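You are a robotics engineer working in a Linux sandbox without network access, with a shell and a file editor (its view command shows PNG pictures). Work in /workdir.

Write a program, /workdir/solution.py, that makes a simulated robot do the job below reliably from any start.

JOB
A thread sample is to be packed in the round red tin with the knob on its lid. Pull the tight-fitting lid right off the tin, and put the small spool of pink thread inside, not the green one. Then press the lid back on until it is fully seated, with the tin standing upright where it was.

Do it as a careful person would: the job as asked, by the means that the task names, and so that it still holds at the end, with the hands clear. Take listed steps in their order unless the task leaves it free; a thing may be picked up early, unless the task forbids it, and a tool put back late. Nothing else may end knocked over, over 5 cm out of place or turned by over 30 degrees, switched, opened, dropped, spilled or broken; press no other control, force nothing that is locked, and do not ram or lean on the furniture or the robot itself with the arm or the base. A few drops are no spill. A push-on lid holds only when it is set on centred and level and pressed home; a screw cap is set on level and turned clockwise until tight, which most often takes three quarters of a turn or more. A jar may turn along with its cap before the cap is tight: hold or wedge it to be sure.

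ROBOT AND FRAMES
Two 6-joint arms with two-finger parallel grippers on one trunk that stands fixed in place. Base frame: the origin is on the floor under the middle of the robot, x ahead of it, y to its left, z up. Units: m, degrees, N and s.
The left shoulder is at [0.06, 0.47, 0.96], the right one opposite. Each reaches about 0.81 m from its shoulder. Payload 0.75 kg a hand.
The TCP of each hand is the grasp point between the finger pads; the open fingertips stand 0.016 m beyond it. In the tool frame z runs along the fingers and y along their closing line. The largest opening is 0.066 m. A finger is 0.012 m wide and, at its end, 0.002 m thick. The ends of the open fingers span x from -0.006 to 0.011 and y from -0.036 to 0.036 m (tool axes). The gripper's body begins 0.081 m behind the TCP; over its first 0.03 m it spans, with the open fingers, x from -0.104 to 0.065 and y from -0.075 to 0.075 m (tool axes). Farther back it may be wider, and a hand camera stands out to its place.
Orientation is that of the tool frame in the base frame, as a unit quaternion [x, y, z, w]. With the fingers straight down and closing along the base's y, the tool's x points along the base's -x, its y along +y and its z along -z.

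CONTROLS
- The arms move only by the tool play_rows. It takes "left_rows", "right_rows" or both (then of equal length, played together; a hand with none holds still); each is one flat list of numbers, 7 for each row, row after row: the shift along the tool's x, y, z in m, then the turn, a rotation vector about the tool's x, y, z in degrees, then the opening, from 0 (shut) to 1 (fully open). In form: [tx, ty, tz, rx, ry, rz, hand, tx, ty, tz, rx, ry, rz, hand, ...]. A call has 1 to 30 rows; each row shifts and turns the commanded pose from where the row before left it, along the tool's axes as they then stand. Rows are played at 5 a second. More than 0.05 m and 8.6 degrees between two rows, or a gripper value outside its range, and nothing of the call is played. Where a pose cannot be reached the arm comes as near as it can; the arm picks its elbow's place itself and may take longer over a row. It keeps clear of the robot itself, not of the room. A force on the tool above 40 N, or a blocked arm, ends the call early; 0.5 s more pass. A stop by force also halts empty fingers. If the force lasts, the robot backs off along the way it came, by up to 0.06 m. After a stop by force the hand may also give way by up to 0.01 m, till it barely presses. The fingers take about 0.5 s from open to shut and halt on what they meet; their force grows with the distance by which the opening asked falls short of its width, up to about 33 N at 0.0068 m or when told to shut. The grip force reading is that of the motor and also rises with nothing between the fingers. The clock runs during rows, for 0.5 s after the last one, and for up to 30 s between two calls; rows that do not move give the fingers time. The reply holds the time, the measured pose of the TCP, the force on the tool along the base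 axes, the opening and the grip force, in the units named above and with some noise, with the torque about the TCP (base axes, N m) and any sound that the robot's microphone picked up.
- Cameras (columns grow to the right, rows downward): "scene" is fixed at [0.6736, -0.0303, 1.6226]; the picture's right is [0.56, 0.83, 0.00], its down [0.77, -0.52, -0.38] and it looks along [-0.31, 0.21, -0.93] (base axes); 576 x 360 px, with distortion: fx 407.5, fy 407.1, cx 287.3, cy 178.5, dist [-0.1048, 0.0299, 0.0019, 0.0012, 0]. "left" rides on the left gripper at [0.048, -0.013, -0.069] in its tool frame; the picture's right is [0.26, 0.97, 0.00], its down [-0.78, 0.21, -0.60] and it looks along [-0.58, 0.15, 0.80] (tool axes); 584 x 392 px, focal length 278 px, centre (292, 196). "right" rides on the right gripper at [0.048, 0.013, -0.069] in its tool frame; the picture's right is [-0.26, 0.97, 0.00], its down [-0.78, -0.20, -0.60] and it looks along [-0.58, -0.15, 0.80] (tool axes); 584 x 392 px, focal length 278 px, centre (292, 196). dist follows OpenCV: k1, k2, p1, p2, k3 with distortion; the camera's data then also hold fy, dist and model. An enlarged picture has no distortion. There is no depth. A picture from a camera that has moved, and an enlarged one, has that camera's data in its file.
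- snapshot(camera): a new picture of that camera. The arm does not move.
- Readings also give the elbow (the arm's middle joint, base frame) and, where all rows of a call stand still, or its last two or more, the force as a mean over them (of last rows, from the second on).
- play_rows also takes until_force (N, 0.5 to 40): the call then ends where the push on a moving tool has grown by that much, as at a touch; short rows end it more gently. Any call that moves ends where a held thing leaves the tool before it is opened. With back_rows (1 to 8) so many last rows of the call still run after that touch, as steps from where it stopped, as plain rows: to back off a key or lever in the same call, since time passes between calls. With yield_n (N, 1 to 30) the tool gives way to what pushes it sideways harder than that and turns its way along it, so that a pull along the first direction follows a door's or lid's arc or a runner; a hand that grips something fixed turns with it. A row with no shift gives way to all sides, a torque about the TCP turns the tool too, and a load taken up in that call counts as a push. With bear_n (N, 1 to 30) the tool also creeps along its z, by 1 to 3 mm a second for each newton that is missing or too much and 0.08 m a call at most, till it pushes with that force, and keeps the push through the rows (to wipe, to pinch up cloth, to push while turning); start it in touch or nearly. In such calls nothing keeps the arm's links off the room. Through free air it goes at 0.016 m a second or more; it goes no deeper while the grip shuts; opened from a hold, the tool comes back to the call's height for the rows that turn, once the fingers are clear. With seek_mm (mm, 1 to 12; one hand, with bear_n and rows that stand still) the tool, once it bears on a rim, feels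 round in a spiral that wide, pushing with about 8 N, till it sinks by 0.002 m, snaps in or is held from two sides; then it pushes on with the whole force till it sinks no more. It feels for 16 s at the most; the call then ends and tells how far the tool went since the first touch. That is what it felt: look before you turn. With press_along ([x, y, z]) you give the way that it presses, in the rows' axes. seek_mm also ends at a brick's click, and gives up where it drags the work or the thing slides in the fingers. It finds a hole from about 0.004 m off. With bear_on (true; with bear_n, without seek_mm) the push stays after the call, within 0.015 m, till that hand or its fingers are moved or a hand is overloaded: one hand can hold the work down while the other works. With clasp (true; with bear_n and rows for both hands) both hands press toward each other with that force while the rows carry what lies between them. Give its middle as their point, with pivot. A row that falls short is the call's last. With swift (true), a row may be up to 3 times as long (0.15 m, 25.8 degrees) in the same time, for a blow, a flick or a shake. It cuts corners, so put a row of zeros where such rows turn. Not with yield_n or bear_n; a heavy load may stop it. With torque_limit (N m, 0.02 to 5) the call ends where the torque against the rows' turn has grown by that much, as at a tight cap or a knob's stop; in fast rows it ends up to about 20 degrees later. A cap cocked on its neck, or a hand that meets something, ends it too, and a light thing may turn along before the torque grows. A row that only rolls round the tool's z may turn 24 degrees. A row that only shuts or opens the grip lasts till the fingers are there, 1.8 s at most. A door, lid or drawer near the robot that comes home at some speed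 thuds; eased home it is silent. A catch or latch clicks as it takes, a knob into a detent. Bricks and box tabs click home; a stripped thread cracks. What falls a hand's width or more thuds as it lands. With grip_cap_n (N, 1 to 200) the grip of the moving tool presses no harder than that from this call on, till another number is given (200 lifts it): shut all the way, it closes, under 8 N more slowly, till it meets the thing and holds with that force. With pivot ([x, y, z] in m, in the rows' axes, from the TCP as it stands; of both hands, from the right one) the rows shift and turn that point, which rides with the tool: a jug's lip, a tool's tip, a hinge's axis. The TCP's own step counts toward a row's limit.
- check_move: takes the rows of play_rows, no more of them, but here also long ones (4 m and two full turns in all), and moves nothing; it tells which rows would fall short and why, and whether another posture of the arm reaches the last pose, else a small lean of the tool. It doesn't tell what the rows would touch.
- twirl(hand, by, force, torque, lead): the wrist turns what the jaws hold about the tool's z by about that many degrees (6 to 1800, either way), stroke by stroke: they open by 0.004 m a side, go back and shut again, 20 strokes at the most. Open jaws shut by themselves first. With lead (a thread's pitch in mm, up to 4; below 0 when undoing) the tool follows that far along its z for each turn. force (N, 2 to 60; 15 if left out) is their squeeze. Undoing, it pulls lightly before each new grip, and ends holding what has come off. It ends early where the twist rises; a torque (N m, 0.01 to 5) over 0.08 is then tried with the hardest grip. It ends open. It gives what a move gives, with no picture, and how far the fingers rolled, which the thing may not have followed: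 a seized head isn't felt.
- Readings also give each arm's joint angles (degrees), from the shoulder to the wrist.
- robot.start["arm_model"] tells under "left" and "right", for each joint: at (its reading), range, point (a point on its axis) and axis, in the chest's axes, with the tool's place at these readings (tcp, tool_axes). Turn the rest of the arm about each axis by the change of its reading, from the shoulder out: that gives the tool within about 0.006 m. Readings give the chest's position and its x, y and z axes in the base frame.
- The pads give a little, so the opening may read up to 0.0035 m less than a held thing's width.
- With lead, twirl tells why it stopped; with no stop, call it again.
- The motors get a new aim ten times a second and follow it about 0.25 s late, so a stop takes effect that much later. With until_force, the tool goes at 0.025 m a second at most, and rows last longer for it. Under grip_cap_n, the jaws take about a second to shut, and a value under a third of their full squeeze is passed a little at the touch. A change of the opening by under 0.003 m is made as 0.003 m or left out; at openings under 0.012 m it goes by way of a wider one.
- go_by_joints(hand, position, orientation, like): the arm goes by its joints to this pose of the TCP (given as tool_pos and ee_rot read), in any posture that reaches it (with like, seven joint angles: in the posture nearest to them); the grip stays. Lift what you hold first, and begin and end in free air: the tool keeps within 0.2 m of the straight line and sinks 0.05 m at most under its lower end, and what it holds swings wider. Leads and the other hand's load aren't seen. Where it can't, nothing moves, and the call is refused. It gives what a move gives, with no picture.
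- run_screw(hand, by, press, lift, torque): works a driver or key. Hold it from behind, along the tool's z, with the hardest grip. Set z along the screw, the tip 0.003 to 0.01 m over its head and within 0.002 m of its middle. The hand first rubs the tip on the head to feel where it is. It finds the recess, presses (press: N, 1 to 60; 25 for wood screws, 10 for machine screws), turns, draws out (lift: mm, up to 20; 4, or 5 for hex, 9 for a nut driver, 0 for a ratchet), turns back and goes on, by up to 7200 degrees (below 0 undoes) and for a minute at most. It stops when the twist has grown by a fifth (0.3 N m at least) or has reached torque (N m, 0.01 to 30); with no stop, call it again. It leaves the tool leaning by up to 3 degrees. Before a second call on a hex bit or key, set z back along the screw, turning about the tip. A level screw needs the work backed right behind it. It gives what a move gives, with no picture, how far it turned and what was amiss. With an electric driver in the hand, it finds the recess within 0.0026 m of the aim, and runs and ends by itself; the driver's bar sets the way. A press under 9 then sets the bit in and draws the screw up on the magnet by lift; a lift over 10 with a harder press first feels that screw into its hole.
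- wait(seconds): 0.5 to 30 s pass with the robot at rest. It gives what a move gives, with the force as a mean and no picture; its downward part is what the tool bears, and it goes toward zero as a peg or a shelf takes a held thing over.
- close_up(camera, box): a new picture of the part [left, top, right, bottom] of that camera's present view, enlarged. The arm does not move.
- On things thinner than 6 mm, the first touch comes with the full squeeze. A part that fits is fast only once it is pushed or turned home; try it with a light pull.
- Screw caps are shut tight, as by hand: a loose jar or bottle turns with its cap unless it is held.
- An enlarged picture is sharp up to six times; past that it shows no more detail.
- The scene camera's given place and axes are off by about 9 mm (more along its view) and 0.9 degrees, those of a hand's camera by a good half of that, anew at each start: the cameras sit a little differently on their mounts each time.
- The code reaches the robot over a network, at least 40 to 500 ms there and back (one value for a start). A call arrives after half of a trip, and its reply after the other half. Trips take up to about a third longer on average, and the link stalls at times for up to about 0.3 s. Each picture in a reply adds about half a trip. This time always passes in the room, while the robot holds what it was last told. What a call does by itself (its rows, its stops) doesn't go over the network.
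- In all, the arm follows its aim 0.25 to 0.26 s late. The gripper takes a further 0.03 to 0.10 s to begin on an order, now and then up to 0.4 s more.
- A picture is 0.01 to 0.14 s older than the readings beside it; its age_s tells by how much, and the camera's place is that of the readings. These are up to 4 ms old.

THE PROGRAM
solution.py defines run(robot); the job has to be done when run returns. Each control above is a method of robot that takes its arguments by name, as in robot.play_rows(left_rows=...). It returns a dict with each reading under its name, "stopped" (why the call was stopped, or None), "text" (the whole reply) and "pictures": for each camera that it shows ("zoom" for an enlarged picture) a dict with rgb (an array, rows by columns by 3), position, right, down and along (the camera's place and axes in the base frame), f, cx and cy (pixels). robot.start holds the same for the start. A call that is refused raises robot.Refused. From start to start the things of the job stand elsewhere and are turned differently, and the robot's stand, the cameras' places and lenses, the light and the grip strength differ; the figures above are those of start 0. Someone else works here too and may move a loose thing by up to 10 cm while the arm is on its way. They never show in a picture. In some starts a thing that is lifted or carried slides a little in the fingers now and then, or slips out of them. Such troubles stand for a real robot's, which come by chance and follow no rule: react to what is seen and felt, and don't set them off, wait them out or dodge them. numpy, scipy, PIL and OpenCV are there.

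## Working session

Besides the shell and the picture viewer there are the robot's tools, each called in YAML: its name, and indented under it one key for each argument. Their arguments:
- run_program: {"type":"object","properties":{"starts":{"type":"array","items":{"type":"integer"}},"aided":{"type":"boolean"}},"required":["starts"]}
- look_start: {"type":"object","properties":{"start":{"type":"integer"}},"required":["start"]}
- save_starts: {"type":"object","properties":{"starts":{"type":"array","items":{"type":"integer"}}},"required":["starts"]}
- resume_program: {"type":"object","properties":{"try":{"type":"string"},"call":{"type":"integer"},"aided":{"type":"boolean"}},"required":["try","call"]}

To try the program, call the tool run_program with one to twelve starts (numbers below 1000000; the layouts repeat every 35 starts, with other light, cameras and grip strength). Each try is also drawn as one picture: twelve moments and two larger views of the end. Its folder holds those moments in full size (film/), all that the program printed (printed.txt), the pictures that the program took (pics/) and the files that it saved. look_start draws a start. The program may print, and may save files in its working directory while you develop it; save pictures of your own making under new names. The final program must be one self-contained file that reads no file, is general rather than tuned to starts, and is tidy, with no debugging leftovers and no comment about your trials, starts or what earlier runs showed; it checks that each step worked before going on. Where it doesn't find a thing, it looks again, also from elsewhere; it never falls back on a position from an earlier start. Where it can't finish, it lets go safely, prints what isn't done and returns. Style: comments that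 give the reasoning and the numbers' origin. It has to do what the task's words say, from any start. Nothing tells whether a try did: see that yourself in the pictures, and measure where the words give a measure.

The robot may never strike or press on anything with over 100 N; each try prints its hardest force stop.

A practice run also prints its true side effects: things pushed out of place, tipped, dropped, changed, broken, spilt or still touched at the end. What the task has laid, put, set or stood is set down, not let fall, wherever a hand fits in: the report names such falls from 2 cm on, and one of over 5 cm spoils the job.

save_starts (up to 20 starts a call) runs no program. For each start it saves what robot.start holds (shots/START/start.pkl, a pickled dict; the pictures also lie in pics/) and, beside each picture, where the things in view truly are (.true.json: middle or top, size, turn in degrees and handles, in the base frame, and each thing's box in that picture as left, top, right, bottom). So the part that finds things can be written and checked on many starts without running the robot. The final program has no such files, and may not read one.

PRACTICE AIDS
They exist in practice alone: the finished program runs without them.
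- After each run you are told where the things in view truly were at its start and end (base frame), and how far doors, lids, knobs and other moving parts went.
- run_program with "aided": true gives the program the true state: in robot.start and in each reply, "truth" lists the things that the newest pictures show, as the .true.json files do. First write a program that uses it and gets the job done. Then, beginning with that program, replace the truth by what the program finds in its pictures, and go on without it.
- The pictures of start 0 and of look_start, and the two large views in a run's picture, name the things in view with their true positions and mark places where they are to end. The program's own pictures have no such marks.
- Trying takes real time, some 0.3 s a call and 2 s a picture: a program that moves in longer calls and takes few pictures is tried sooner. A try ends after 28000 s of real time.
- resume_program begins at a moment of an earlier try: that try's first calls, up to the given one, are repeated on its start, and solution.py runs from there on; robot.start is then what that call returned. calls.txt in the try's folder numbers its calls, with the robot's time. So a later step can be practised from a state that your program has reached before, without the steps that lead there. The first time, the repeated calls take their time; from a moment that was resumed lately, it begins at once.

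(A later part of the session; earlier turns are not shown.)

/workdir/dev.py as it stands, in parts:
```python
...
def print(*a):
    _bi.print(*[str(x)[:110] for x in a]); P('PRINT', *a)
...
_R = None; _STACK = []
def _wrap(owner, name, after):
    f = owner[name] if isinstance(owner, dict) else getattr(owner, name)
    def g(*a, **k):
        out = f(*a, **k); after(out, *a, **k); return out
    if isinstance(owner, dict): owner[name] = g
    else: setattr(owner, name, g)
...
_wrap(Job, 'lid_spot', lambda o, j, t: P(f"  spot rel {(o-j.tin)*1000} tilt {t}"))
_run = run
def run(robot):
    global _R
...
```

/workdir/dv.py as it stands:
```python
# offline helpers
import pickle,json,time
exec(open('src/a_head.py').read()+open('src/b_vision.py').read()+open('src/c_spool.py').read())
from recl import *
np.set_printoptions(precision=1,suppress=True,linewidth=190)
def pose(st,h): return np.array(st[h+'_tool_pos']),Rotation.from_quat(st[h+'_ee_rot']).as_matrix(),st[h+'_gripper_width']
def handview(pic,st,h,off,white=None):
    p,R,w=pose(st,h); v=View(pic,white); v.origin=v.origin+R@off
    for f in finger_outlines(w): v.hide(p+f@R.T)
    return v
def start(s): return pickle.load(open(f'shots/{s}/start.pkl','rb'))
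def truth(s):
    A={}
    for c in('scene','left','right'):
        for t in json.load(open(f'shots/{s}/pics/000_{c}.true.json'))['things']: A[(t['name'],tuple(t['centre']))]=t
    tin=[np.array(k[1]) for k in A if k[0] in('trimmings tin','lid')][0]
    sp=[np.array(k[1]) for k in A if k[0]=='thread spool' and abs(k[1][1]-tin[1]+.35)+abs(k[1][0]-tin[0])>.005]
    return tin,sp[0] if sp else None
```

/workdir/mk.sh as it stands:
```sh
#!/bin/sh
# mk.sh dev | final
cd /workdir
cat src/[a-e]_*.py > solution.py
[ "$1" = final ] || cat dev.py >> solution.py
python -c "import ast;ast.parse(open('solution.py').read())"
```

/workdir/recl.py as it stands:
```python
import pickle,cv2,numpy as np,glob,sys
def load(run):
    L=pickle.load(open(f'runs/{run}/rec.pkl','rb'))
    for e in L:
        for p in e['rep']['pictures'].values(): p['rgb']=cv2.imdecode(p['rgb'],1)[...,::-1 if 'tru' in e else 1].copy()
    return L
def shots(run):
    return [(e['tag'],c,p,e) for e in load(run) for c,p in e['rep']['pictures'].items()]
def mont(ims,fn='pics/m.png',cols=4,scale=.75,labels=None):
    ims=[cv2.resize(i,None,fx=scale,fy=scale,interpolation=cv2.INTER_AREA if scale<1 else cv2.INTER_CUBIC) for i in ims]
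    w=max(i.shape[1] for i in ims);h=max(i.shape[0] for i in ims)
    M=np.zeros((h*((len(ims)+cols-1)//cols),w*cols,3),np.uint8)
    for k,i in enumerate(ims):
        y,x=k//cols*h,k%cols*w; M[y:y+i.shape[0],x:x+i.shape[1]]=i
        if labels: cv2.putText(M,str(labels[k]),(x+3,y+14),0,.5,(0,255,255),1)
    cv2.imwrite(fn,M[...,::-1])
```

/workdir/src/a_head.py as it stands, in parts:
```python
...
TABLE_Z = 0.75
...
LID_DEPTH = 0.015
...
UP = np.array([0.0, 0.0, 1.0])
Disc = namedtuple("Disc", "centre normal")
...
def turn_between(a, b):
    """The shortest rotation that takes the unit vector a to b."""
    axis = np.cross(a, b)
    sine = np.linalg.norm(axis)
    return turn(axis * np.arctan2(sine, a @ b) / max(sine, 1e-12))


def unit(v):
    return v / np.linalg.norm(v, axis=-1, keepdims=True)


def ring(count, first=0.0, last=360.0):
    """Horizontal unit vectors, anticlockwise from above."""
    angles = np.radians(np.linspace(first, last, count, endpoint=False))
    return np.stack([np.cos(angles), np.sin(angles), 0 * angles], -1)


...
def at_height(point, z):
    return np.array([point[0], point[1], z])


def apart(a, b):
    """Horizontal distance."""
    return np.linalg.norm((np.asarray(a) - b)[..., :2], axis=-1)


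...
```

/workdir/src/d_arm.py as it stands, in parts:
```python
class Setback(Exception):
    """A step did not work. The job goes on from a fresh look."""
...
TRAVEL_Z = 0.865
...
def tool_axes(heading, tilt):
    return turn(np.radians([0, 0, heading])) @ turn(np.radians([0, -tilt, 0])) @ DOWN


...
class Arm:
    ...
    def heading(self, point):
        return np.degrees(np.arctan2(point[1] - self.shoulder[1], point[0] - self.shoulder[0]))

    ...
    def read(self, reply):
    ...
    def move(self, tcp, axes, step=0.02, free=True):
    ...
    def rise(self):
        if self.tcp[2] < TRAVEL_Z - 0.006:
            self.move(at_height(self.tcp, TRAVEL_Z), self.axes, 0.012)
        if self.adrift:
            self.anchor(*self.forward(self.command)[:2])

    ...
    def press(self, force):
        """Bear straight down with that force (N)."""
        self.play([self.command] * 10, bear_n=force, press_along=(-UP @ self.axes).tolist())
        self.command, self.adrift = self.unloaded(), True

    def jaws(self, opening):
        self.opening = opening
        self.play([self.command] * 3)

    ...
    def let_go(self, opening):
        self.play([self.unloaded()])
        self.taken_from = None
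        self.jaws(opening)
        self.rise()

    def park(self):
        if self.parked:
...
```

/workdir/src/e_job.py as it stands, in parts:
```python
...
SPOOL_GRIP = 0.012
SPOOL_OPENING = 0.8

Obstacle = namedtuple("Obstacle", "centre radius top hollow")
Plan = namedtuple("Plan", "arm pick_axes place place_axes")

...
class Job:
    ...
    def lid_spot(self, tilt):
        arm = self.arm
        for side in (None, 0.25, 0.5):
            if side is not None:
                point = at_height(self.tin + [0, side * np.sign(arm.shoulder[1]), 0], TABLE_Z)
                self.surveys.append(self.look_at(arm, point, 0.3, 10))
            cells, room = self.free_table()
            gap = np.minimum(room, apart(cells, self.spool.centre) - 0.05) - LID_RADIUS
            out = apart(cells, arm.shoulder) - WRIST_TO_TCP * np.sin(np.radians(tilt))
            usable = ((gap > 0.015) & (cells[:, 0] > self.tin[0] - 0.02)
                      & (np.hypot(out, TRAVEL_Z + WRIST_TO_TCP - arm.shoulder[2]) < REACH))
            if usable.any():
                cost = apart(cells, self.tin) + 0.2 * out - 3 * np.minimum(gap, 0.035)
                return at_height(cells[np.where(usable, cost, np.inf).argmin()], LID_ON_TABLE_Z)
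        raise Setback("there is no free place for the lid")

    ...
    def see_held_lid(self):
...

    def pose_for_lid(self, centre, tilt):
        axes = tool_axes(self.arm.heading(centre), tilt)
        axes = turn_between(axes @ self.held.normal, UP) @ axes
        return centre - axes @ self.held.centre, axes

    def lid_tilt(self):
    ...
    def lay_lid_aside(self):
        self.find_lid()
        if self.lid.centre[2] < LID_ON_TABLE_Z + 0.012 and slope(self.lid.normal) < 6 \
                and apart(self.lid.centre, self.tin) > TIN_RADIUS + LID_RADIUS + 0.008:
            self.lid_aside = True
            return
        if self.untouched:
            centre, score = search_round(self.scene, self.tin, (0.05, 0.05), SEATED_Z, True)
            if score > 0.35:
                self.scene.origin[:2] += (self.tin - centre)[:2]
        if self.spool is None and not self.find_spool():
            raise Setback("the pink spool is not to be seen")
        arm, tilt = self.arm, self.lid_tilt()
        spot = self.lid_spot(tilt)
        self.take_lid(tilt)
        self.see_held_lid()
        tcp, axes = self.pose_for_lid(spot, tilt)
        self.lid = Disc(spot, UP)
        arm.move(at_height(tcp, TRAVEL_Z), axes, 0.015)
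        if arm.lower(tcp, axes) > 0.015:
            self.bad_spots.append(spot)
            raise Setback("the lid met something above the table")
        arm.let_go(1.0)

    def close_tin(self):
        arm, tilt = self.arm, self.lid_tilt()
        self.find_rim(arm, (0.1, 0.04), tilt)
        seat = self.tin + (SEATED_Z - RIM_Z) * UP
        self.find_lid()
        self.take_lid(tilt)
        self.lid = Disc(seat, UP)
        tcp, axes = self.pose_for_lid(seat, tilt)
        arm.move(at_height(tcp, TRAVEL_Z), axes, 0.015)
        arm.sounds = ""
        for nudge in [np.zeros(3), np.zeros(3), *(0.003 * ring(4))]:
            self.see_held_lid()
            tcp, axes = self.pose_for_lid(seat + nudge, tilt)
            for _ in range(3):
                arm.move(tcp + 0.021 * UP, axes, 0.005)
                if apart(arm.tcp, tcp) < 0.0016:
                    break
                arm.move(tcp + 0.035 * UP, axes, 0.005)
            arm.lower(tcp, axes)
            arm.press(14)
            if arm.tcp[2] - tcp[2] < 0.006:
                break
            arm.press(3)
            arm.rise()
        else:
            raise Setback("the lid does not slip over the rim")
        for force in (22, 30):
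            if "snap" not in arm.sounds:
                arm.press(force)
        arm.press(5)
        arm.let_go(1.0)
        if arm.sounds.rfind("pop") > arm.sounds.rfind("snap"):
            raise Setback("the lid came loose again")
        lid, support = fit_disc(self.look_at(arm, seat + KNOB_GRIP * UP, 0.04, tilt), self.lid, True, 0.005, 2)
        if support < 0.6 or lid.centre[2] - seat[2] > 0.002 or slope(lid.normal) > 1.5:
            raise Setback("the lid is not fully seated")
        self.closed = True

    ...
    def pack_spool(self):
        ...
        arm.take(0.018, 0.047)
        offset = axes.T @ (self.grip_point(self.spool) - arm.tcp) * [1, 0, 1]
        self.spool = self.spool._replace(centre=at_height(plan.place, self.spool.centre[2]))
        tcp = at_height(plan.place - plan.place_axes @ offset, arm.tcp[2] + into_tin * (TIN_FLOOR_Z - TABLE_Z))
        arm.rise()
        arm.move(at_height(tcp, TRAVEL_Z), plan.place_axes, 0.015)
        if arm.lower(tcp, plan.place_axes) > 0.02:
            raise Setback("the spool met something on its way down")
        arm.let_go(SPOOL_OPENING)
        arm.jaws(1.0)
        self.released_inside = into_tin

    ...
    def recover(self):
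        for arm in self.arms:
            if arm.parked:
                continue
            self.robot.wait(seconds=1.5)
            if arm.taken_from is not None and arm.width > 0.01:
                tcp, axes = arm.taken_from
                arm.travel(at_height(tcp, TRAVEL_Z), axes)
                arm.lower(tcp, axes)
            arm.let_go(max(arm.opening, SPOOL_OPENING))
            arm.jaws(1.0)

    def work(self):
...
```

run_program:
  starts: [8,3,12]
  aided: true

```text
start 8: the program ran to its end; ended at 455 s after 245 calls; force stops 0; side effects: trim tin/cap is still touched; picture: runs/015_start8/film.png
truly, at the start (base frame, m): trimmings tin middle [0.455, -0.056, 0.78], turned -90.0 degrees; thread spool middle [0.524, -0.208, 0.771], turned 156.0 degrees; lid middle [0.455, -0.056, 0.813], turned -90.0 degrees; thread spool middle [0.455, -0.406, 0.771], turned -90.0 degrees
truly, at the end (base frame, m): trimmings tin middle [0.457, -0.057, 0.78], turned -97.0 degrees; thread spool middle [0.524, -0.208, 0.771], turned 156.0 degrees; lid middle [0.26, -0.515, 1.011], turned -132.0 degrees; mug middle [0.415, -0.7, 0.797], turned -110.0 degrees; thread spool middle [0.455, -0.406, 0.771], turned -90.0 degrees
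truly, parts that move: planner back cover turns from 0 (shut) to 190 (open) degrees: 184.8 at the start, 184.8 to 184.8 on the way, 184.8 at the end; planner front cover turns from -2 (shut) to 190 (open) degrees: 184.8 at the start, 184.8 to 184.8 on the way, 184.8 at the end
far -0/6 1/1 1/10 1/4 1/6 10/0 1/8 1/3 1/9
near 1/6 -0/11 1/4 -0/8 1/8 -0/10 1/5 1/10 -0/5
side 1/3 8/2 2/3 2/1 -0/5 2/4 1/8 1/7 1/2
not done

start 3: the program ran to its end; ended at 446 s after 244 calls; force stops 0; side effects: trim tin/cap is still touched; picture: runs/015_start3/film.png
truly, at the start (base frame, m): trimmings tin middle [0.505, 0.266, 0.78], turned -90.0 degrees; thread spool middle [0.414, 0.125, 0.771], turned 68.0 degrees; thread spool middle [0.505, -0.084, 0.771], turned -90.0 degrees; lid middle [0.505, 0.266, 0.813], turned -90.0 degrees
truly, at the end (base frame, m): trimmings tin middle [0.504, 0.264, 0.78], turned -95.0 degrees; thread spool middle [0.414, 0.125, 0.771], turned 68.0 degrees; lid middle [0.265, 0.521, 1.009], turned -67.0 degrees; mug middle [0.465, -0.65, 0.797], turned -110.0 degrees
truly, parts that move: planner front cover turns from -2 (shut) to 190 (open) degrees: 184.8 at the start, 184.8 to 184.8 on the way, 184.8 at the end
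far -0/4 -0/2 1/11 13/3 -0/6 -0/3 1/10 14/0 -0/9
near -0/5 -0/10 1/2 1/8 -0/8 1/10 2/7 1/13 -0/2
side -0/0 1/4 3/4 13/0 1/7 -0/3 1/9 1/9 5/1
not done

start 12: the program ran to its end; ended at 73 s after 42 calls; force stops 0; side effects: trim tin/cap is still touched; picture: runs/015_start12/film.png
truly, at the start (base frame, m): trimmings tin middle [0.455, 0.037, 0.78], turned -90.0 degrees; thread spool middle [0.374, -0.087, 0.771], turned -161.0 degrees; lid middle [0.455, 0.037, 0.813], turned -90.0 degrees; thread spool middle [0.455, -0.313, 0.771], turned -90.0 degrees
truly, at the end (base frame, m): thread spool middle [0.374, -0.087, 0.771], turned -161.0 degrees; lid middle [0.455, 0.036, 0.846], turned -90.0 degrees; card list page middle [0.748, 0.136, 0.758], its own corners [[0.626, 0.226, 0.754], [0.634, 0.046, 0.762], [0.869, 0.057, 0.763], [0.861, 0.236, 0.754]], 100% lying open; mug middle [0.415, -0.7, 0.797], turned -110.0 degrees; lined notes page middle [0.779, 0.118, 0.758], its own corners [[0.659, 0.211, 0.753], [0.663, 0.031, 0.763], [0.898, 0.037, 0.763], [0.894, 0.217, 0.753]], 100% lying open; planner back cover middle [0.783, -0.068, 0.755], turned to 184.8 degrees (shut 0.0, open 190.0); thread spool middle [0.455, -0.313, 0.771], turned -90.0 degrees; floral sheet middle [0.748, -0.216, 0.751], its own corners [[0.604, -0.208, 0.75], [0.701, -0.36, 0.75], [0.899, -0.233, 0.75], [0.802, -0.081, 0.755]], 100% lying open; striped divider middle [0.779, -0.242, 0.752], its own corners [[0.668, -0.15, 0.754], [0.655, -0.329, 0.751], [0.89, -0.346, 0.751], [0.902, -0.166, 0.752]], 100% lying open; budget divider middle [0.786, -0.245, 0.751], its own corners [[0.674, -0.153, 0.753], [0.662, -0.332, 0.751], [0.896, -0.348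, 0.75], [0.908, -0.168, 0.751]], 100% lying open; teaspoon middle [0.5, -0.765, 0.757], turned -2.0 degrees
truly, parts that move: planner front cover turns from -2 (shut) to 190 (open) degrees: 184.8 at the start, 184.8 to 184.8 on the way, 184.8 at the end; planner back cover turns from 0 (shut) to 190 (open) degrees: 184.8 at the start, 184.8 to 184.8 on the way, 184.8 at the end
CRASH  464, in move
    joints = self.inverse(point - self.bias, self.lean_at(point).T @ turn(share * spin) @ self.axes, joints)
  File "solution.py", line 371, in inverse
    raise Setback(f"the {self.name} arm cannot reach {np.round(tcp, 3)}")
<run_path>.Setback: the left arm cannot reach [0.5 0.  0.9]
```

```bash
cd /workdir && grep -H 'spot rel' runs/012*/out.txt runs/013*/out.txt | sed 's/runs.//;s/.out.txt//' ; cat > t2.py <<'E'
from dv import *
for s in range(35):
    tin,sp=truth(s)
    mug=[t['centre'] for c in('scene','left','right') for t in json.load(open(f'shots/{s}/pics/000_{c}.true.json'))['things'] if t['name']=='mug']
    dl=apart(tin,[.06,.47,0]);dr=apart(tin,[.06,-.47,0])
    print(s,tin[:2]*1000,'pink',(sp-tin)[:2]*1000,'mug',round((mug[0][1]-tin[1])*1000) if mug else '',f'L {dl:.2f} R {dr:.2f}')
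E
python t2.py | sort -k3 -n -t' ' | cut -c1-80
```

```text
012_start0:  spot rel [-15.  232.4 -45. ] tilt 0
012_start18:  spot rel [  85.  -240.6  -45. ] tilt 5
012_start28:  spot rel [-20.  227.3 -45. ] tilt 0
012_start9:  spot rel [ 110. -458.  -45.] tilt 0
013_start1:  spot rel [ 20.  279.7 -45. ] tilt 0
013_start10:  spot rel [-10.  221.2 -45. ] tilt 10
013_start11:  spot rel [ -5. 222. -45.] tilt 0
013_start12:  spot rel [-15.  214.1 -45. ] tilt 10
013_start13:  spot rel [-15.  220.8 -45. ] tilt 0
013_start2:  spot rel [-15.  213.5 -45. ] tilt 5
013_start3:  spot rel [-15.  208.4 -45. ] tilt 0
013_start4:  spot rel [-10.  219.4 -45. ] tilt 0
013_start5:  spot rel [-15.  213.3 -45. ] tilt 5
013_start6:  spot rel [-15.  218.8 -45. ] tilt 5
013_start7:  spot rel [-10.  207.8 -45. ] tilt 0
013_start8:  spot rel [ 120.  -434.8  -45. ] tilt 5
21 [455. -76.] pink [ -16. -213.] mug  L 0.67 R 0.56
8 [455. -56.] pink [  69. -152.] mug  L 0.66 R 0.57
26 [405.   7.] pink [ -40. -291.] mug  L 0.58 R 0.59
2 [405.  12.] pink [ -87. -153.] mug  L 0.57 R 0.59
12 [455.  37.] pink [ -81. -124.] mug  L 0.59 R 0.64
10 [455.  41.] pink [ 104. -209.] mug  L 0.58 R 0.65
5 [455.  45.] pink [ -16. -227.] mug  L 0.58 R 0.65
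23 [455.  46.] pink [ -84. -233.] mug  L 0.58 R 0.65
20 [455.  61.] pink [ -27. -272.] mug  L 0.57 R 0.66
6 [455.  64.] pink [ 120. -225.] mug  L 0.57 R 0.66
15 [405.  69.] pink [ -64. -232.] mug  L 0.53 R 0.64
13 [455.  86.] pink [  55. -146.] mug  L 0.55 R 0.68
16 [505.  88.] pink [ -28. -226.] mug  L 0.59 R 0.71
14 [455. 101.] pink [  83. -293.] mug  L 0.54 R 0.69
4 [455. 127.] pink [ -25. -137.] mug  L 0.52 R 0.72
25 [455. 142.] pink [ -79. -226.] mug  L 0.51 R 0.73
29 [505. 148.] pink [  -9. -121.] mug  L 0.55 R 0.76
28 [450. 150.] pink [  84. -114.] mug  L 0.50 R 0.73
17 [455. 159.] pink [  97. -304.] mug  L 0.50 R 0.74
33 [505. 188.] pink [ 103. -254.] mug  L 0.53 R 0.79
27 [505. 197.] pink [ -63. -150.] mug  L 0.52 R 0.80
32 [455. 208.] pink [ -75. -231.] mug  L 0.47 R 0.78
1 [455. 209.] pink [ -74. -304.] mug  L 0.47 R 0.79
0 [505. 211.] pink [  33. -287.] mug  L 0.51 R 0.81
11 [455. 238.] pink [  48. -282.] mug  L 0.46 R 0.81
31 [455. 238.] pink [  68. -124.] mug  L 0.46 R 0.81
34 [455. 238.] pink [-108. -134.] mug  L 0.46 R 0.81
30 [505. 245.] pink [ -51. -185.] mug  L 0.50 R 0.84
24 [455. 259.] pink [  36. -202.] mug  L 0.45 R 0.83
19 [455. 265.] pink [ -65. -309.] mug  L 0.45 R 0.83
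7 [405. 265.] pink [  56. -299.] mug  L 0.40 R 0.81
3 [505. 266.] pink [ -91. -141.] mug  L 0.49 R 0.86
22 [505. 335.] pink [ -72. -312.] mug  L 0.47 R 0.92
9 [ 405. -100.] pink [  24. -185.] mug -600 L 0.67 R 0.51
18 [ 505. -112.] pink [ -32. -125.] mug  L 0.73 R 0.57
```

```bash
cd /workdir && python - <<'E'
import re
p='src/e_job.py'; s=open(p).read()
def rep(a,b):
    global s
    assert s.count(a)==1,(s.count(a),a); s=s.replace(a,b)
rep('''            usable = ((gap > 0.015) & (cells[:, 0] > self.tin[0] - 0.02)
''','''            usable = ((gap > 0.015) & (np.abs(cells[:, 0] - self.tin[0] - 0.018) < 0.04)
''')
rep('''    def pose_for_lid(self, centre, tilt):
        axes = tool_axes(self.arm.heading(centre), tilt)
        axes = turn_between(axes @ self.held.normal, UP) @ axes
        return centre - axes @ self.held.centre, axes
''','''    def pose_for_lid(self, mouth, tilt, normal=UP):
        axes = tool_axes(self.arm.heading(mouth), tilt)
        axes = turn_between(axes @ self.held.normal, normal) @ axes
        return mouth + LID_DEPTH * normal - axes @ self.held.centre, axes
''')
rep('''        tcp, axes = self.pose_for_lid(spot, tilt)
        self.lid = Disc(spot, UP)
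''','''        tcp, axes = self.pose_for_lid(at_height(spot, TABLE_Z), tilt)
        self.lid = Disc(spot, UP)
''')
a=s.index('        self.lid = Disc(seat, UP)\n'); b=s.index('        for force in (22, 30):')
s=s[:a]+'''        self.lid = Disc(seat, UP)
        tcp, axes = self.pose_for_lid(self.tin, tilt)
        arm.move(at_height(tcp, TRAVEL_Z), axes, 0.015)
        self.see_held_lid()
        arm.sounds = ""
        outward = ring(1, arm.heading(self.tin))[0]
        for ahead, up, dip in HOOK:
            normal = unit(UP - np.tan(np.radians(dip)) * outward)
            tcp, axes = self.pose_for_lid(self.tin + ahead * outward + up * UP, tilt, normal)
            arm.move(tcp, axes, 0.004, free=up > 0)
        if arm.tcp[2] - tcp[2] > 0.008:
            raise Setback("the lid does not slip over the rim")
        arm.press(14)
'''+s[b:]
rep('''SPOOL_OPENING = 0.8
''','''SPOOL_OPENING = 0.8
HOOK = [(-0.010, 0.023, 7), (-0.010, -0.001, 7), (0.004, -0.003, 7), (0.007, -0.011, 0), (0.007, -0.016, 0),
        (-0.001, -0.016, 0)]
''')
rep('''        arm.let_go(1.0)

    def close_tin''','''        arm.let_go(0.5)

    def close_tin''')
rep('''        arm.press(5)
        arm.let_go(1.0)''','''        arm.press(5)
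        arm.let_go(0.5)''')
rep('''        arm.let_go(SPOOL_OPENING)
        arm.jaws(1.0)
''','''        arm.let_go(SPOOL_OPENING)
''')
rep('''            arm.let_go(max(arm.opening, SPOOL_OPENING))
            arm.jaws(1.0)
''','''            arm.let_go(max(arm.opening, SPOOL_OPENING))
''')
open(p,'w').write(s)
p='src/d_arm.py'; s=open(p).read()
rep('''        if self.tcp[2] < TRAVEL_Z - 0.006:
            self.move(at_height(self.tcp, TRAVEL_Z), self.axes, 0.012)
''','''        tcp, axes = at_height(self.tcp, TRAVEL_Z), self.axes
        for _ in range(2):
            if self.tcp[2] < TRAVEL_Z - 0.006:
                self.move(tcp, axes, 0.012)
''')
rep('''        self.jaws(opening)
        self.rise()
''','''        self.jaws(opening)
        self.rise()
        self.jaws(1.0)
''')
open(p,'w').write(s)
s=open('dev.py').read()
rep('''_run = run
''','''def _ft(o, j):
    cells, room = o; im = np.clip(room.reshape(-1, 320) / .12 * 255, 0, 255).astype(np.uint8)
    im = np.dstack([im, im, np.where(im == 0, 128, im)]).astype(np.uint8); cv2.imwrite(f'room{len(_R.log)}.png', im[::-1, ::-1])
_wrap(Job, 'free_table', _ft)
_run = run
''')
open('dev.py','w').write(s)
E
./mk.sh; grep -n -B12 -A12 PRINT runs/013_start1/out.txt | cut -c1-150 | head -40;  grep -n -B8 -A12 PRINT runs/013_start6/out.txt | cut -c1-150 | head -24
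```

```text
53-  plan left tilt 25 swing 0 place [480.8 201.3 786.5] rel [ 20.2 -12.9 -23.5]
54-== find_rim t=90.1 call=41
55-  mv r [ 321.4 -257.8  962.3] e [0.3 0.1 2.3] r 0.5 F [10.7, 9.8, -0.7] w 0.0659 
56-  anchor r [ 270.5 -515.5 1022.1]
57-  mv l [455.3 218.2 929.5] e [ 0.2  0.5 -0.5] r 0.3 F [-16.8, 11.8, -4.3] w 0.0659 
58-  [44] fit rim [462.1 214.8 808.7] n [-0.1 -0. ] sup 0.92 vs true [ 7.1  4.8 -1.3]
59-  mv l [353.5 -43.1 883.4] e [ 0.   0.5 -2. ] r 0.5 F [-10.7, 20.0, 0.8] w 0.0659 
60-  [47] green [ 463.1 -151.4  765.1] U 0.82 vs ;
61-  [47] pink [388.4 -92.4 768.4] U 0.89 vs [ 7.4  2.6 -2.6];
62-  mv l [374.2 -68.6 844.3] e [-1.   0.7 -0.9] r 0.3 F [-13.6, 24.5, 0.5] w 0.0531 
63-  [49] green [ 464.6 -151.3  764. ] U 0.87 vs ;
64-  [49] pink [ 397.9 -169.7  767.7] U 0.92 vs [ 0.9  2.3 -3.3];
65:PRINT Trying again, because the spool is no longer where it was seen.
66-== recover t=112.0 call=50
67-  mv l [373.9 -67.9 854.7] e [ -0.8   0.9 -10.3] r 1.0 F [-2.3, 1.8, -10.4] w 0.0531 
68-  let go ['pop'] tin [455. 210. 780.] lid-tin [ 25. 283. -46.] tilt 0 0
69-== pack_spool t=121.5 call=55
70-== find_spool t=121.5 call=55
71-  mv l [373.4 -66.3 859.4] e [-0.6  1.3 -5.6] r 0.8 F [-1.1, 1.1, -9.3] w 0.0659 
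72-  mv l [342.5 106.3 967.1] e [ 0.1 -2.4  7.1] r 1.2 F [9.7, -13.6, -1.9] w 0.0659 
73-  anchor l [ 273.6  516.4 1025.2]
74-  mv r [ 344.2 -143.1  916.3] e [-0.6 -0.5  0.1] r 0.2 F [-7.9, -11.0, 0.1] w 0.0659 
75-  [59] green [ 466.6 -138.8  765.6] U 0.75 vs ;
76-  [59] pink [ 405.  -173.3  769.4] U 0.87 vs [ 8.  -1.3 -1.6];
77-  plan right tilt 15 swing 0 place [417.1  20.  783.5] rel [ -45.  -194.8  -25.2]
--
167-  mv l [463.1 213.2 831.5] e [ 0.6 -0.2  3.2] r 0.1 F [0.1, -1.6, 10.5] w 0.0188 tin [454. 211. 780.] lid-tin [1. 0. 1.] tilt 0
168-  mv l [463.  213.5 830.5] e [0.5 0.1 7.2] r 0.2 F [2.4, -2.4, 17.7] w 0.0188 tin [455. 211. 780.] lid-tin [ 0.  0. -0.] tilt 0
169-  lowered 0.2
170-  press 14 ['snap'] [463.1 213.4 830.6] F [-0.6, -1.0, 18.4] d [-0.1 -0.1 -0.4 -0.   0.2  0.1] tin [455. 211. 780.] lid-tin [ 0.  0. -0.] tilt 0
171-  press 5 ['snap'] [463.1 213.3 830.6] F [-7.3, 3.0, 9.7] d [-0.2 -0.2 -0.4  0.1  0.2  0.1] tin [455. 211. 780.] lid-tin [ 0.  0. -0.] tilt 0
172-  mv l [463.3 213.1 858.6] e [ 2.3  4.  -6.4] r 0.6 F [4.4, -3.2, -8.4] w 0.0657 
173-  anchor l [464.  213.  862.7]
174-  let go ['snap'] tin [456. 212. 780.] lid-tin [ 0.  0. -0.] tilt 0 0
175-  mv l [463.6 213.4 868.8] e [-0.  -0.1 -1.7] r 0.4 F [1.0, -1.7, -8.3] w 0.0657 
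176-  [145] fit lid [462.  217.1 810. ] n [0.1 0. ] sup 0.95 vs true [ 6.   5.1 -1. ]
177-  mv l [407.4 303.6 963.4] e [ 1.9 -0.8  3.4] r 0.6 F [15.5, -8.0, -0.9] w 0.0657 
178-  anchor l [ 273.4  516.8 1026.1]
179:PRINT done
180-END t 320.3 tin [456. 212. 780.] lid-tin [ 0.  0. -0.] tilt 0
83-  mv l [448.1  75.4 930.9] e [-0.1  1.   1.9] r 0.1 F [-16.5, 18.8, -4.7] w 0.0659 
84-  [70] fit rim [458.9  61.9 809.2] n [-0.1 -0.1] sup 0.95 vs true [ 4.9 -3.1 -0.8]
85-  mv l [350.1 -42.9 887.7] e [-0.3 -1.7  1.4] r 0.5 F [-7.3, 19.2, -0.4] w 0.0659 
86-  [73] pink [406.6 -90.6 770.1] U 0.92 vs [ 3.6 -8.6 -0.9];
87-  mv l [383.6 -78.1 846.6] e [ 0.6  0.3 -0.3] r 0.2 F [-12.5, 27.3, -0.5] w 0.0529 
88-  [75] pink [407.  -87.1 769.7] U 0.92 vs [ 4.  -5.1 -1.3];
89-  mv l [399.3 -83.7 810.3] e [ 0.4 -0.8 -0.2] r 0.2 F [-12.9, 25.8, 3.3] w 0.0529 
90-  [77] pink [ 383.  -165.6  772.2] U 0.94 vs [-2.  -3.6  1.2];
91:PRINT Trying again, because the spool is no longer where it was seen.
92-== recover t=151.3 call=78
93-  mv l [397.  -80.3 850. ] e [ -2.3   3.3 -15. ] r 1.7 F [-1.1, 1.5, -7.3] w 0.0529 
94-  let go ['pop'] tin [454.  65. 780.] lid-tin [ -7. 206. -46.] tilt 0 0
95-== pack_spool t=159.8 call=83
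96-== find_spool t=159.8 call=83
97-  mv l [396.9 -80.4 860.1] e [-0.7  1.  -4.9] r 0.6 F [-1.8, 4.9, -7.8] w 0.0659 
98-  mv l [358.8  97.5 964.7] e [ 0.  -1.4  4.7] r 1.0 F [8.1, -14.6, -0.5] w 0.0659 
99-  anchor l [ 272.5  517.2 1030.9]
100-  mv r [ 361.9 -136.1  920.6] e [-0.4  0.3  3.1] r 0.7 F [-7.7, -10.5, -0.6] w 0.0659 
101-  [87] green [ 458.9 -277.2  770.3] U 0.93 vs ;
102-  [87] pink [ 387.  -152.2  770.1] U 0.83 vs [ 2.   9.8 -0.9];
103-  plan right tilt 15 swing 0 place [398.9 -80.  783.5] rel [ -60.  -141.9  -25.7]
--
195-  mv l [455.8  56.9 856. ] e [ 4.7  7.9 -9. ] r 1.0 F [2.1, -2.6, -7.1] w 0.0659 
196-  anchor l [456.1  56.8 858.1]
```

run_program:
  starts: [8,9,18,21,14,15,16,17,19,20,22,23]
  aided: true

```text
start 8: the program ran to its end; ended at 221 s after 119 calls; force stops 0; side effects: none; picture: runs/016_start8/film.png
truly, at the start (base frame, m): trimmings tin middle [0.455, -0.056, 0.78], turned -90.0 degrees; thread spool middle [0.524, -0.208, 0.771], turned 156.0 degrees; lid middle [0.455, -0.056, 0.813], turned -90.0 degrees; thread spool middle [0.455, -0.406, 0.771], turned -90.0 degrees
truly, at the end (base frame, m): trimmings tin middle [0.457, -0.056, 0.78], turned -90.0 degrees; mug middle [0.415, -0.7, 0.797], turned -110.0 degrees; thread spool middle [0.455, -0.406, 0.771], turned -90.0 degrees
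truly, parts that move: planner back cover turns from 0 (shut) to 190 (open) degrees: 184.8 at the start, 184.8 to 184.8 on the way, 184.8 at the end; planner front cover turns from -2 (shut) to 190 (open) degrees: 184.8 at the start, 184.8 to 184.8 on the way, 184.8 at the end; second right pedestal drawer slides from 0 (shut) to 393 (open) mm: 0 at the start, 0 to 0 on the way, 0 at the end; punch lever turns from 0 (shut) to 24 (open) degrees: -0 at the start, -0 to -0 on the way, -0 at the end; punch dies slides from 0 (shut) to 7 (open) mm: -0 at the start, -0 to -0 on the way, -0 at the end
Trying again, because the spool is no longer where it was seen.
done

start 9: the program ran to its end; ended at 199 s after 105 calls; force stops 0; side effects: none; picture: runs/016_start9/film.png
truly, at the start (base frame, m): trimmings tin middle [0.405, -0.1, 0.78], turned -90.0 degrees; thread spool middle [0.429, -0.285, 0.771], turned -134.0 degrees; lid middle [0.405, -0.1, 0.813], turned -90.0 degrees; thread spool middle [0.405, -0.45, 0.771], turned -90.0 degrees; mug middle [0.365, -0.7, 0.797], turned -110.0 degrees; unpunched recipe page middle [0.689, -0.495, 0.75], its own corners [[0.786, -0.611, 0.75], [0.82, -0.434, 0.75], [0.59, -0.389, 0.75], [0.555, -0.566, 0.75]], 100% lying open; floral sheet middle [0.698, -0.216, 0.751], its own corners [[0.554, -0.208, 0.75], [0.651, -0.36, 0.75], [0.849, -0.233, 0.75], [0.752, -0.081, 0.755]], 100% lying open; striped divider middle [0.729, -0.242, 0.752], its own corners [[0.618, -0.15, 0.754], [0.605, -0.329, 0.751], [0.84, -0.346, 0.751], [0.852, -0.166, 0.752]], 100% lying open; card list page middle [0.698, 0.136, 0.758], its own corners [[0.576, 0.226, 0.754], [0.584, 0.046, 0.762], [0.819, 0.057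, 0.763], [0.811, 0.236, 0.754]], 100% lying open; disc planner middle [0.731, 0.031, 0.766], turned -89.0 degrees; budget divider middle [0.736, -0.245, 0.751], its own corners [[0.624, -0.153, 0.753], [0.612, -0.332, 0.751], [0.846, -0.348, 0.75], [0.858, -0.168, 0.751]], 100% lying open; cards divider middle [0.699, 0.137, 0.757], its own corners [[0.577, 0.224, 0.753], [0.587, 0.044, 0.762], [0.821, 0.057, 0.762], [0.811, 0.237, 0.753]], 100% lying open; card list page middle [0.7, 0.135, 0.758], its own corners [[0.577, 0.223, 0.753], [0.588, 0.044, 0.762], [0.823, 0.059, 0.762], [0.811, 0.238, 0.753]], 100% lying open
truly, at the end (base frame, m): trimmings tin middle [0.405, -0.107, 0.78], turned -90.0 degrees; thread spool middle [0.424, -0.098, 0.775], turned -115.0 degrees; thread spool middle [0.405, -0.45, 0.771], turned -90.0 degrees; mug middle [0.365, -0.7, 0.797], turned -110.0 degrees; teaspoon middle [0.45, -0.765, 0.757], turned -2.0 degrees
truly, parts that move: planner back cover turns from 0 (shut) to 190 (open) degrees: 184.8 at the start, 184.8 to 184.8 on the way, 184.8 at the end; planner front cover turns from -2 (shut) to 190 (open) degrees: 184.8 at the start, 184.8 to 184.8 on the way, 184.8 at the end; punch lever turns from 0 (shut) to 24 (open) degrees: -0 at the start, -0 to -0 on the way, -0 at the end; punch dies slides from 0 (shut) to 7 (open) mm: -0 at the start, -0 to -0 on the way, -0 at the end
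done

start 18: the program ran to its end; ended at 219 s after 103 calls; force stops 0; side effects: none; picture: runs/016_start18/film.png
truly, at the start (base frame, m): trimmings tin middle [0.505, -0.112, 0.78], turned -90.0 degrees; thread spool middle [0.473, -0.237, 0.771], turned -156.0 degrees; lid middle [0.505, -0.112, 0.813], turned -90.0 degrees; thread spool middle [0.505, -0.462, 0.771], turned -90.0 degrees
truly, at the end (base frame, m): trimmings tin middle [0.504, -0.115, 0.78], turned -90.0 degrees; thread spool middle [0.519, -0.099, 0.775], turned -176.0 degrees; thread spool middle [0.505, -0.462, 0.771], turned -90.0 degrees; mug middle [0.465, -0.75, 0.797], turned -110.0 degrees
truly, parts that move: planner back cover turns from 0 (shut) to 190 (open) degrees: 184.8 at the start, 184.8 to 184.8 on the way, 184.8 at the end; planner front cover turns from -2 (shut) to 190 (open) degrees: 184.8 at the start, 184.8 to 184.8 on the way, 184.8 at the end; top right pedestal drawer slides from 0 (shut) to 393 (open) mm: 0 at the start, 0 to 0 on the way, 0 at the end; second right pedestal drawer slides from 0 (shut) to 393 (open) mm: 0 at the start, 0 to 0 on the way, 0 at the end; punch lever turns from 0 (shut) to 24 (open) degrees: -0 at the start, -0 to -0 on the way, -0 at the end; punch dies slides from 0 (shut) to 7 (open) mm: -0 at the start, -0 to -0 on the way, -0 at the end
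done

start 21: the program ran to its end; ended at 224 s after 118 calls; force stops 0; side effects: none; picture: runs/016_start21/film.png
truly, at the start (base frame, m): trimmings tin middle [0.455, -0.076, 0.78], turned -90.0 degrees; thread spool middle [0.439, -0.289, 0.771], turned 165.0 degrees; thread spool middle [0.455, -0.426, 0.771], turned -90.0 degrees; lid middle [0.455, -0.076, 0.813], turned -90.0 degrees
truly, at the end (base frame, m): trimmings tin middle [0.456, -0.075, 0.78], turned -90.0 degrees; thread spool middle [0.471, -0.063, 0.775], turned -169.0 degrees; thread spool middle [0.455, -0.426, 0.771], turned -90.0 degrees; mug middle [0.415, -0.75, 0.797], turned -110.0 degrees
truly, parts that move: planner back cover turns from 0 (shut) to 190 (open) degrees: 184.8 at the start, 184.8 to 184.8 on the way, 184.8 at the end; planner front cover turns from -2 (shut) to 190 (open) degrees: 184.8 at the start, 184.8 to 184.8 on the way, 184.8 at the end; top right pedestal drawer slides from 0 (shut) to 393 (open) mm: 0 at the start, 0 to 0 on the way, 0 at the end; punch lever turns from 0 (shut) to 24 (open) degrees: -0 at the start, -0 to -0 on the way, -0 at the end; second right pedestal drawer slides from 0 (shut) to 393 (open) mm: 0 at the start, 0 to 0 on the way, 0 at the end; punch dies slides from 0 (shut) to 7 (open) mm: -0 at the start, -0 to -0 on the way, -0 at the end
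Trying again, because the spool is no longer where it was seen.
done

start 14: the program ran to its end; ended at 263 s after 135 calls; force stops 0; side effects: none; picture: runs/016_start14/film.png
truly, at the start (base frame, m): trimmings tin middle [0.455, 0.101, 0.78], turned -90.0 degrees; thread spool middle [0.538, -0.192, 0.771], turned -150.0 degrees; thread spool middle [0.455, -0.249, 0.771], turned -90.0 degrees; lid middle [0.455, 0.101, 0.813], turned -90.0 degrees
truly, at the end (base frame, m): trimmings tin middle [0.459, 0.1, 0.78], turned -89.0 degrees; mug middle [0.415, -0.75, 0.797], turned -110.0 degrees; thread spool middle [0.455, -0.249, 0.771], turned -90.0 degrees; plywood plaque middle [0.58, 0.66, 0.752], turned -87.0 degrees
truly, parts that move: planner front cover turns from -2 (shut) to 190 (open) degrees: 184.8 at the start, 184.8 to 184.8 on the way, 184.8 at the end; planner back cover turns from 0 (shut) to 190 (open) degrees: 184.8 at the start, 184.8 to 184.8 on the way, 184.8 at the end
done

start 15: the program ran to its end; ended at 450 s after 203 calls; force stops 0; side effects: none; picture: runs/016_start15/film.png
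truly, at the start (base frame, m): trimmings tin middle [0.405, 0.069, 0.78], turned -90.0 degrees; thread spool middle [0.341, -0.163, 0.771], turned 107.0 degrees; lid middle [0.405, 0.069, 0.813], turned -90.0 degrees; thread spool middle [0.405, -0.281, 0.771], turned -90.0 degrees; birch stick middle [0.626, 0.332, 0.757], turned -152.0 degrees; frosted cone pick middle [0.645, 0.362, 0.773], turned -90.0 degrees; frosted pine cone middle [0.673, 0.316, 0.77], turned -90.0 degrees; birch stick middle [0.663, 0.352, 0.756], turned -152.0 degrees; frosted pine cone middle [0.637, 0.407, 0.765], turned -90.0 degrees; card list page middle [0.698, 0.136, 0.758], its own corners [[0.576, 0.226, 0.754], [0.584, 0.046, 0.762], [0.819, 0.057, 0.763], [0.811, 0.236, 0.754]], 100% lying open; cards divider middle [0.699, 0.137, 0.757], its own corners [[0.577, 0.224, 0.753], [0.587, 0.044, 0.762], [0.821, 0.057, 0.762], [0.811, 0.237, 0.753]], 100% lying open; card list page middle [0.7, 0.135, 0.758], its own corners [[0.577, 0.223, 0.753], [0.588, 0.044, 0.762], [0.823, 0.059, 0.762], [0.811, 0.238, 0.753]], 100% lying open; wool pompom middle [0.712, 0.298, 0.764], turned -89.0 degrees; pine sprig middle [0.712, 0.334, 0.768], turned -89.0 degrees; pine sprig middle [0.737, 0.279, 0.768], turned -90.0 degrees; frosted pine cone middle [0.697, 0.403, 0.774], turned -90.0 degrees
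truly, at the end (base frame, m): trimmings tin middle [0.404, 0.071, 0.78], turned -90.0 degrees; thread spool middle [0.341, -0.163, 0.771], turned 107.0 degrees; mug middle [0.365, -0.7, 0.797], turned -110.0 degrees; thread spool middle [0.405, -0.281, 0.771], turned -90.0 degrees; lid middle [0.391, 0.284, 0.767], turned -70.0 degrees; plywood plaque middle [0.53, 0.71, 0.752], turned -87.0 degrees
truly, parts that move: planner front cover turns from -2 (shut) to 190 (open) degrees: 184.8 at the start, 184.8 to 184.8 on the way, 184.8 at the end; planner back cover turns from 0 (shut) to 190 (open) degrees: 184.8 at the start, 184.8 to 184.8 on the way, 184.8 at the end
Trying again, because the hand met something on its way to the spool.
Trying again, because the hand met something on its way to the spool.
Trying again, because the hand met something on its way to the spool.
Trying again, because the hand met something on its way to the spool.
Trying again, because the hand met something on its way to the spool.
Trying again, because the hand met something on its way to the spool.
Trying again, because the hand met something on its way to the spool.
Trying again, because the hand met something on its way to the spool.
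Trying again, because the hand met something on its way to the spool.
Trying again, because the hand met something on its way to the spool.
Trying again, because the hand met something on its way to the spool.
Trying again, because the hand met something on its way to the spool.
not done

start 16: the program ran to its end; ended at 260 s after 136 calls; force stops 0; side effects: none; picture: runs/016_start16/film.png
truly, at the start (base frame, m): trimmings tin middle [0.505, 0.088, 0.78], turned -90.0 degrees; thread spool middle [0.477, -0.138, 0.771], turned -117.0 degrees; lid middle [0.505, 0.088, 0.813], turned -90.0 degrees; thread spool middle [0.505, -0.262, 0.771], turned -90.0 degrees
truly, at the end (base frame, m): trimmings tin middle [0.505, 0.087, 0.78], turned -90.0 degrees; mug middle [0.465, -0.75, 0.797], turned -110.0 degrees; thread spool middle [0.505, -0.262, 0.771], turned -90.0 degrees
truly, parts that move: planner front cover turns from -2 (shut) to 190 (open) degrees: 184.8 at the start, 184.8 to 184.8 on the way, 184.8 at the end; planner back cover turns from 0 (shut) to 190 (open) degrees: 184.8 at the start, 184.8 to 184.8 on the way, 184.8 at the end
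done

start 17: the program ran to its end; ended at 278 s after 150 calls; force stops 0; side effects: none; picture: runs/016_start17/film.png
truly, at the start (base frame, m): trimmings tin middle [0.455, 0.159, 0.78], turned -90.0 degrees; thread spool middle [0.552, -0.145, 0.771], turned -136.0 degrees; thread spool middle [0.455, -0.191, 0.771], turned -90.0 degrees; lid middle [0.455, 0.159, 0.813], turned -90.0 degrees
truly, at the end (base frame, m): trimmings tin middle [0.456, 0.155, 0.78], turned -90.0 degrees; mug middle [0.415, -0.75, 0.797], turned -110.0 degrees; plywood plaque middle [0.58, 0.66, 0.752], turned -87.0 degrees; thread spool middle [0.455, -0.191, 0.771], turned -90.0 degrees
truly, parts that move: planner front cover turns from -2 (shut) to 190 (open) degrees: 184.8 at the start, 184.8 to 184.8 on the way, 184.8 at the end; planner back cover turns from 0 (shut) to 190 (open) degrees: 184.8 at the start, 184.8 to 184.8 on the way, 184.8 at the end
Trying again, because the spool is no longer where it was seen.
done

start 19: the program ran to its end; ended at 219 s after 108 calls; force stops 0; side effects: none; picture: runs/016_start19/film.png
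truly, at the start (base frame, m): trimmings tin middle [0.455, 0.265, 0.78], turned -90.0 degrees; thread spool middle [0.39, -0.044, 0.771], turned -162.0 degrees; thread spool middle [0.455, -0.085, 0.771], turned -90.0 degrees; lid middle [0.455, 0.265, 0.813], turned -90.0 degrees
truly, at the end (base frame, m): trimmings tin middle [0.459, 0.263, 0.78], turned -91.0 degrees; mug middle [0.415, -0.65, 0.797], turned -110.0 degrees; lid middle [0.459, 0.263, 0.813], turned -91.0 degrees; teaspoon middle [0.5, -0.715, 0.757], turned -2.0 degrees
truly, parts that move: planner front cover turns from -2 (shut) to 190 (open) degrees: 184.8 at the start, 184.8 to 184.8 on the way, 184.8 at the end; planner back cover turns from 0 (shut) to 190 (open) degrees: 184.8 at the start, 184.8 to 184.8 on the way, 184.8 at the end
done

start 20: the program ran to its end; ended at 278 s after 128 calls; force stops 0; side effects: none; picture: runs/016_start20/film.png
truly, at the start (base frame, m): trimmings tin middle [0.455, 0.061, 0.78], turned -90.0 degrees; thread spool middle [0.428, -0.211, 0.771], turned 12.0 degrees; lid middle [0.455, 0.061, 0.813], turned -90.0 degrees; thread spool middle [0.455, -0.289, 0.771], turned -90.0 degrees
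truly, at the end (base frame, m): trimmings tin middle [0.458, 0.058, 0.78], turned -90.0 degrees; mug middle [0.415, -0.65, 0.797], turned -110.0 degrees; thread spool middle [0.455, -0.289, 0.771], turned -90.0 degrees; teaspoon middle [0.5, -0.715, 0.757], turned -2.0 degrees
truly, parts that move: planner front cover turns from -2 (shut) to 190 (open) degrees: 184.8 at the start, 184.8 to 184.8 on the way, 184.8 at the end; planner back cover turns from 0 (shut) to 190 (open) degrees: 184.8 at the start, 184.8 to 184.8 on the way, 184.8 at the end
Trying again, because the spool is no longer where it was seen.
done

start 22: the program ran to its end; ended at 213 s after 103 calls; force stops 0; side effects: none; picture: runs/016_start22/film.png
truly, at the start (base frame, m): trimmings tin middle [0.505, 0.335, 0.78], turned -90.0 degrees; thread spool middle [0.433, 0.023, 0.771], turned -148.0 degrees; thread spool middle [0.505, -0.015, 0.771], turned -90.0 degrees; lid middle [0.505, 0.335, 0.813], turned -90.0 degrees
truly, at the end (base frame, m): trimmings tin middle [0.508, 0.336, 0.78], turned -91.0 degrees; mug middle [0.465, -0.65, 0.797], turned -110.0 degrees; lid middle [0.508, 0.336, 0.813], turned -90.0 degrees
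truly, parts that move: planner front cover turns from -2 (shut) to 190 (open) degrees: 184.8 at the start, 184.8 to 184.8 on the way, 184.8 at the end; planner back cover turns from 0 (shut) to 190 (open) degrees: 184.8 at the start, 184.8 to 184.8 on the way, 184.8 at the end
done

start 23: the program ran to its end; ended at 212 s after 110 calls; force stops 0; side effects: none; picture: runs/016_start23/film.png
truly, at the start (base frame, m): trimmings tin middle [0.455, 0.046, 0.78], turned -90.0 degrees; thread spool middle [0.371, -0.187, 0.771], turned -97.0 degrees; lid middle [0.455, 0.046, 0.813], turned -90.0 degrees; thread spool middle [0.455, -0.304, 0.771], turned -90.0 degrees; birch stick middle [0.676, 0.382, 0.757], turned -152.0 degrees; card list page middle [0.748, 0.186, 0.758], its own corners [[0.626, 0.276, 0.754], [0.634, 0.096, 0.762], [0.869, 0.107, 0.763], [0.861, 0.286, 0.754]], 100% lying open; cards divider middle [0.749, 0.187, 0.757], its own corners [[0.627, 0.274, 0.753], [0.637, 0.094, 0.762], [0.871, 0.107, 0.762], [0.861, 0.287, 0.753]], 100% lying open; card list page middle [0.75, 0.185, 0.758], its own corners [[0.627, 0.273, 0.753], [0.638, 0.094, 0.762], [0.873, 0.109, 0.762], [0.861, 0.288, 0.753]], 100% lying open
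truly, at the end (base frame, m): mug middle [0.415, -0.65, 0.797], turned -110.0 degrees; thread spool middle [0.455, -0.304, 0.771], turned -90.0 degrees; teaspoon middle [0.5, -0.715, 0.757], turned -2.0 degrees
truly, parts that move: planner front cover turns from -2 (shut) to 190 (open) degrees: 184.8 at the start, 184.8 to 184.8 on the way, 184.8 at the end; planner back cover turns from 0 (shut) to 190 (open) degrees: 184.8 at the start, 184.8 to 184.8 on the way, 184.8 at the end
done
```

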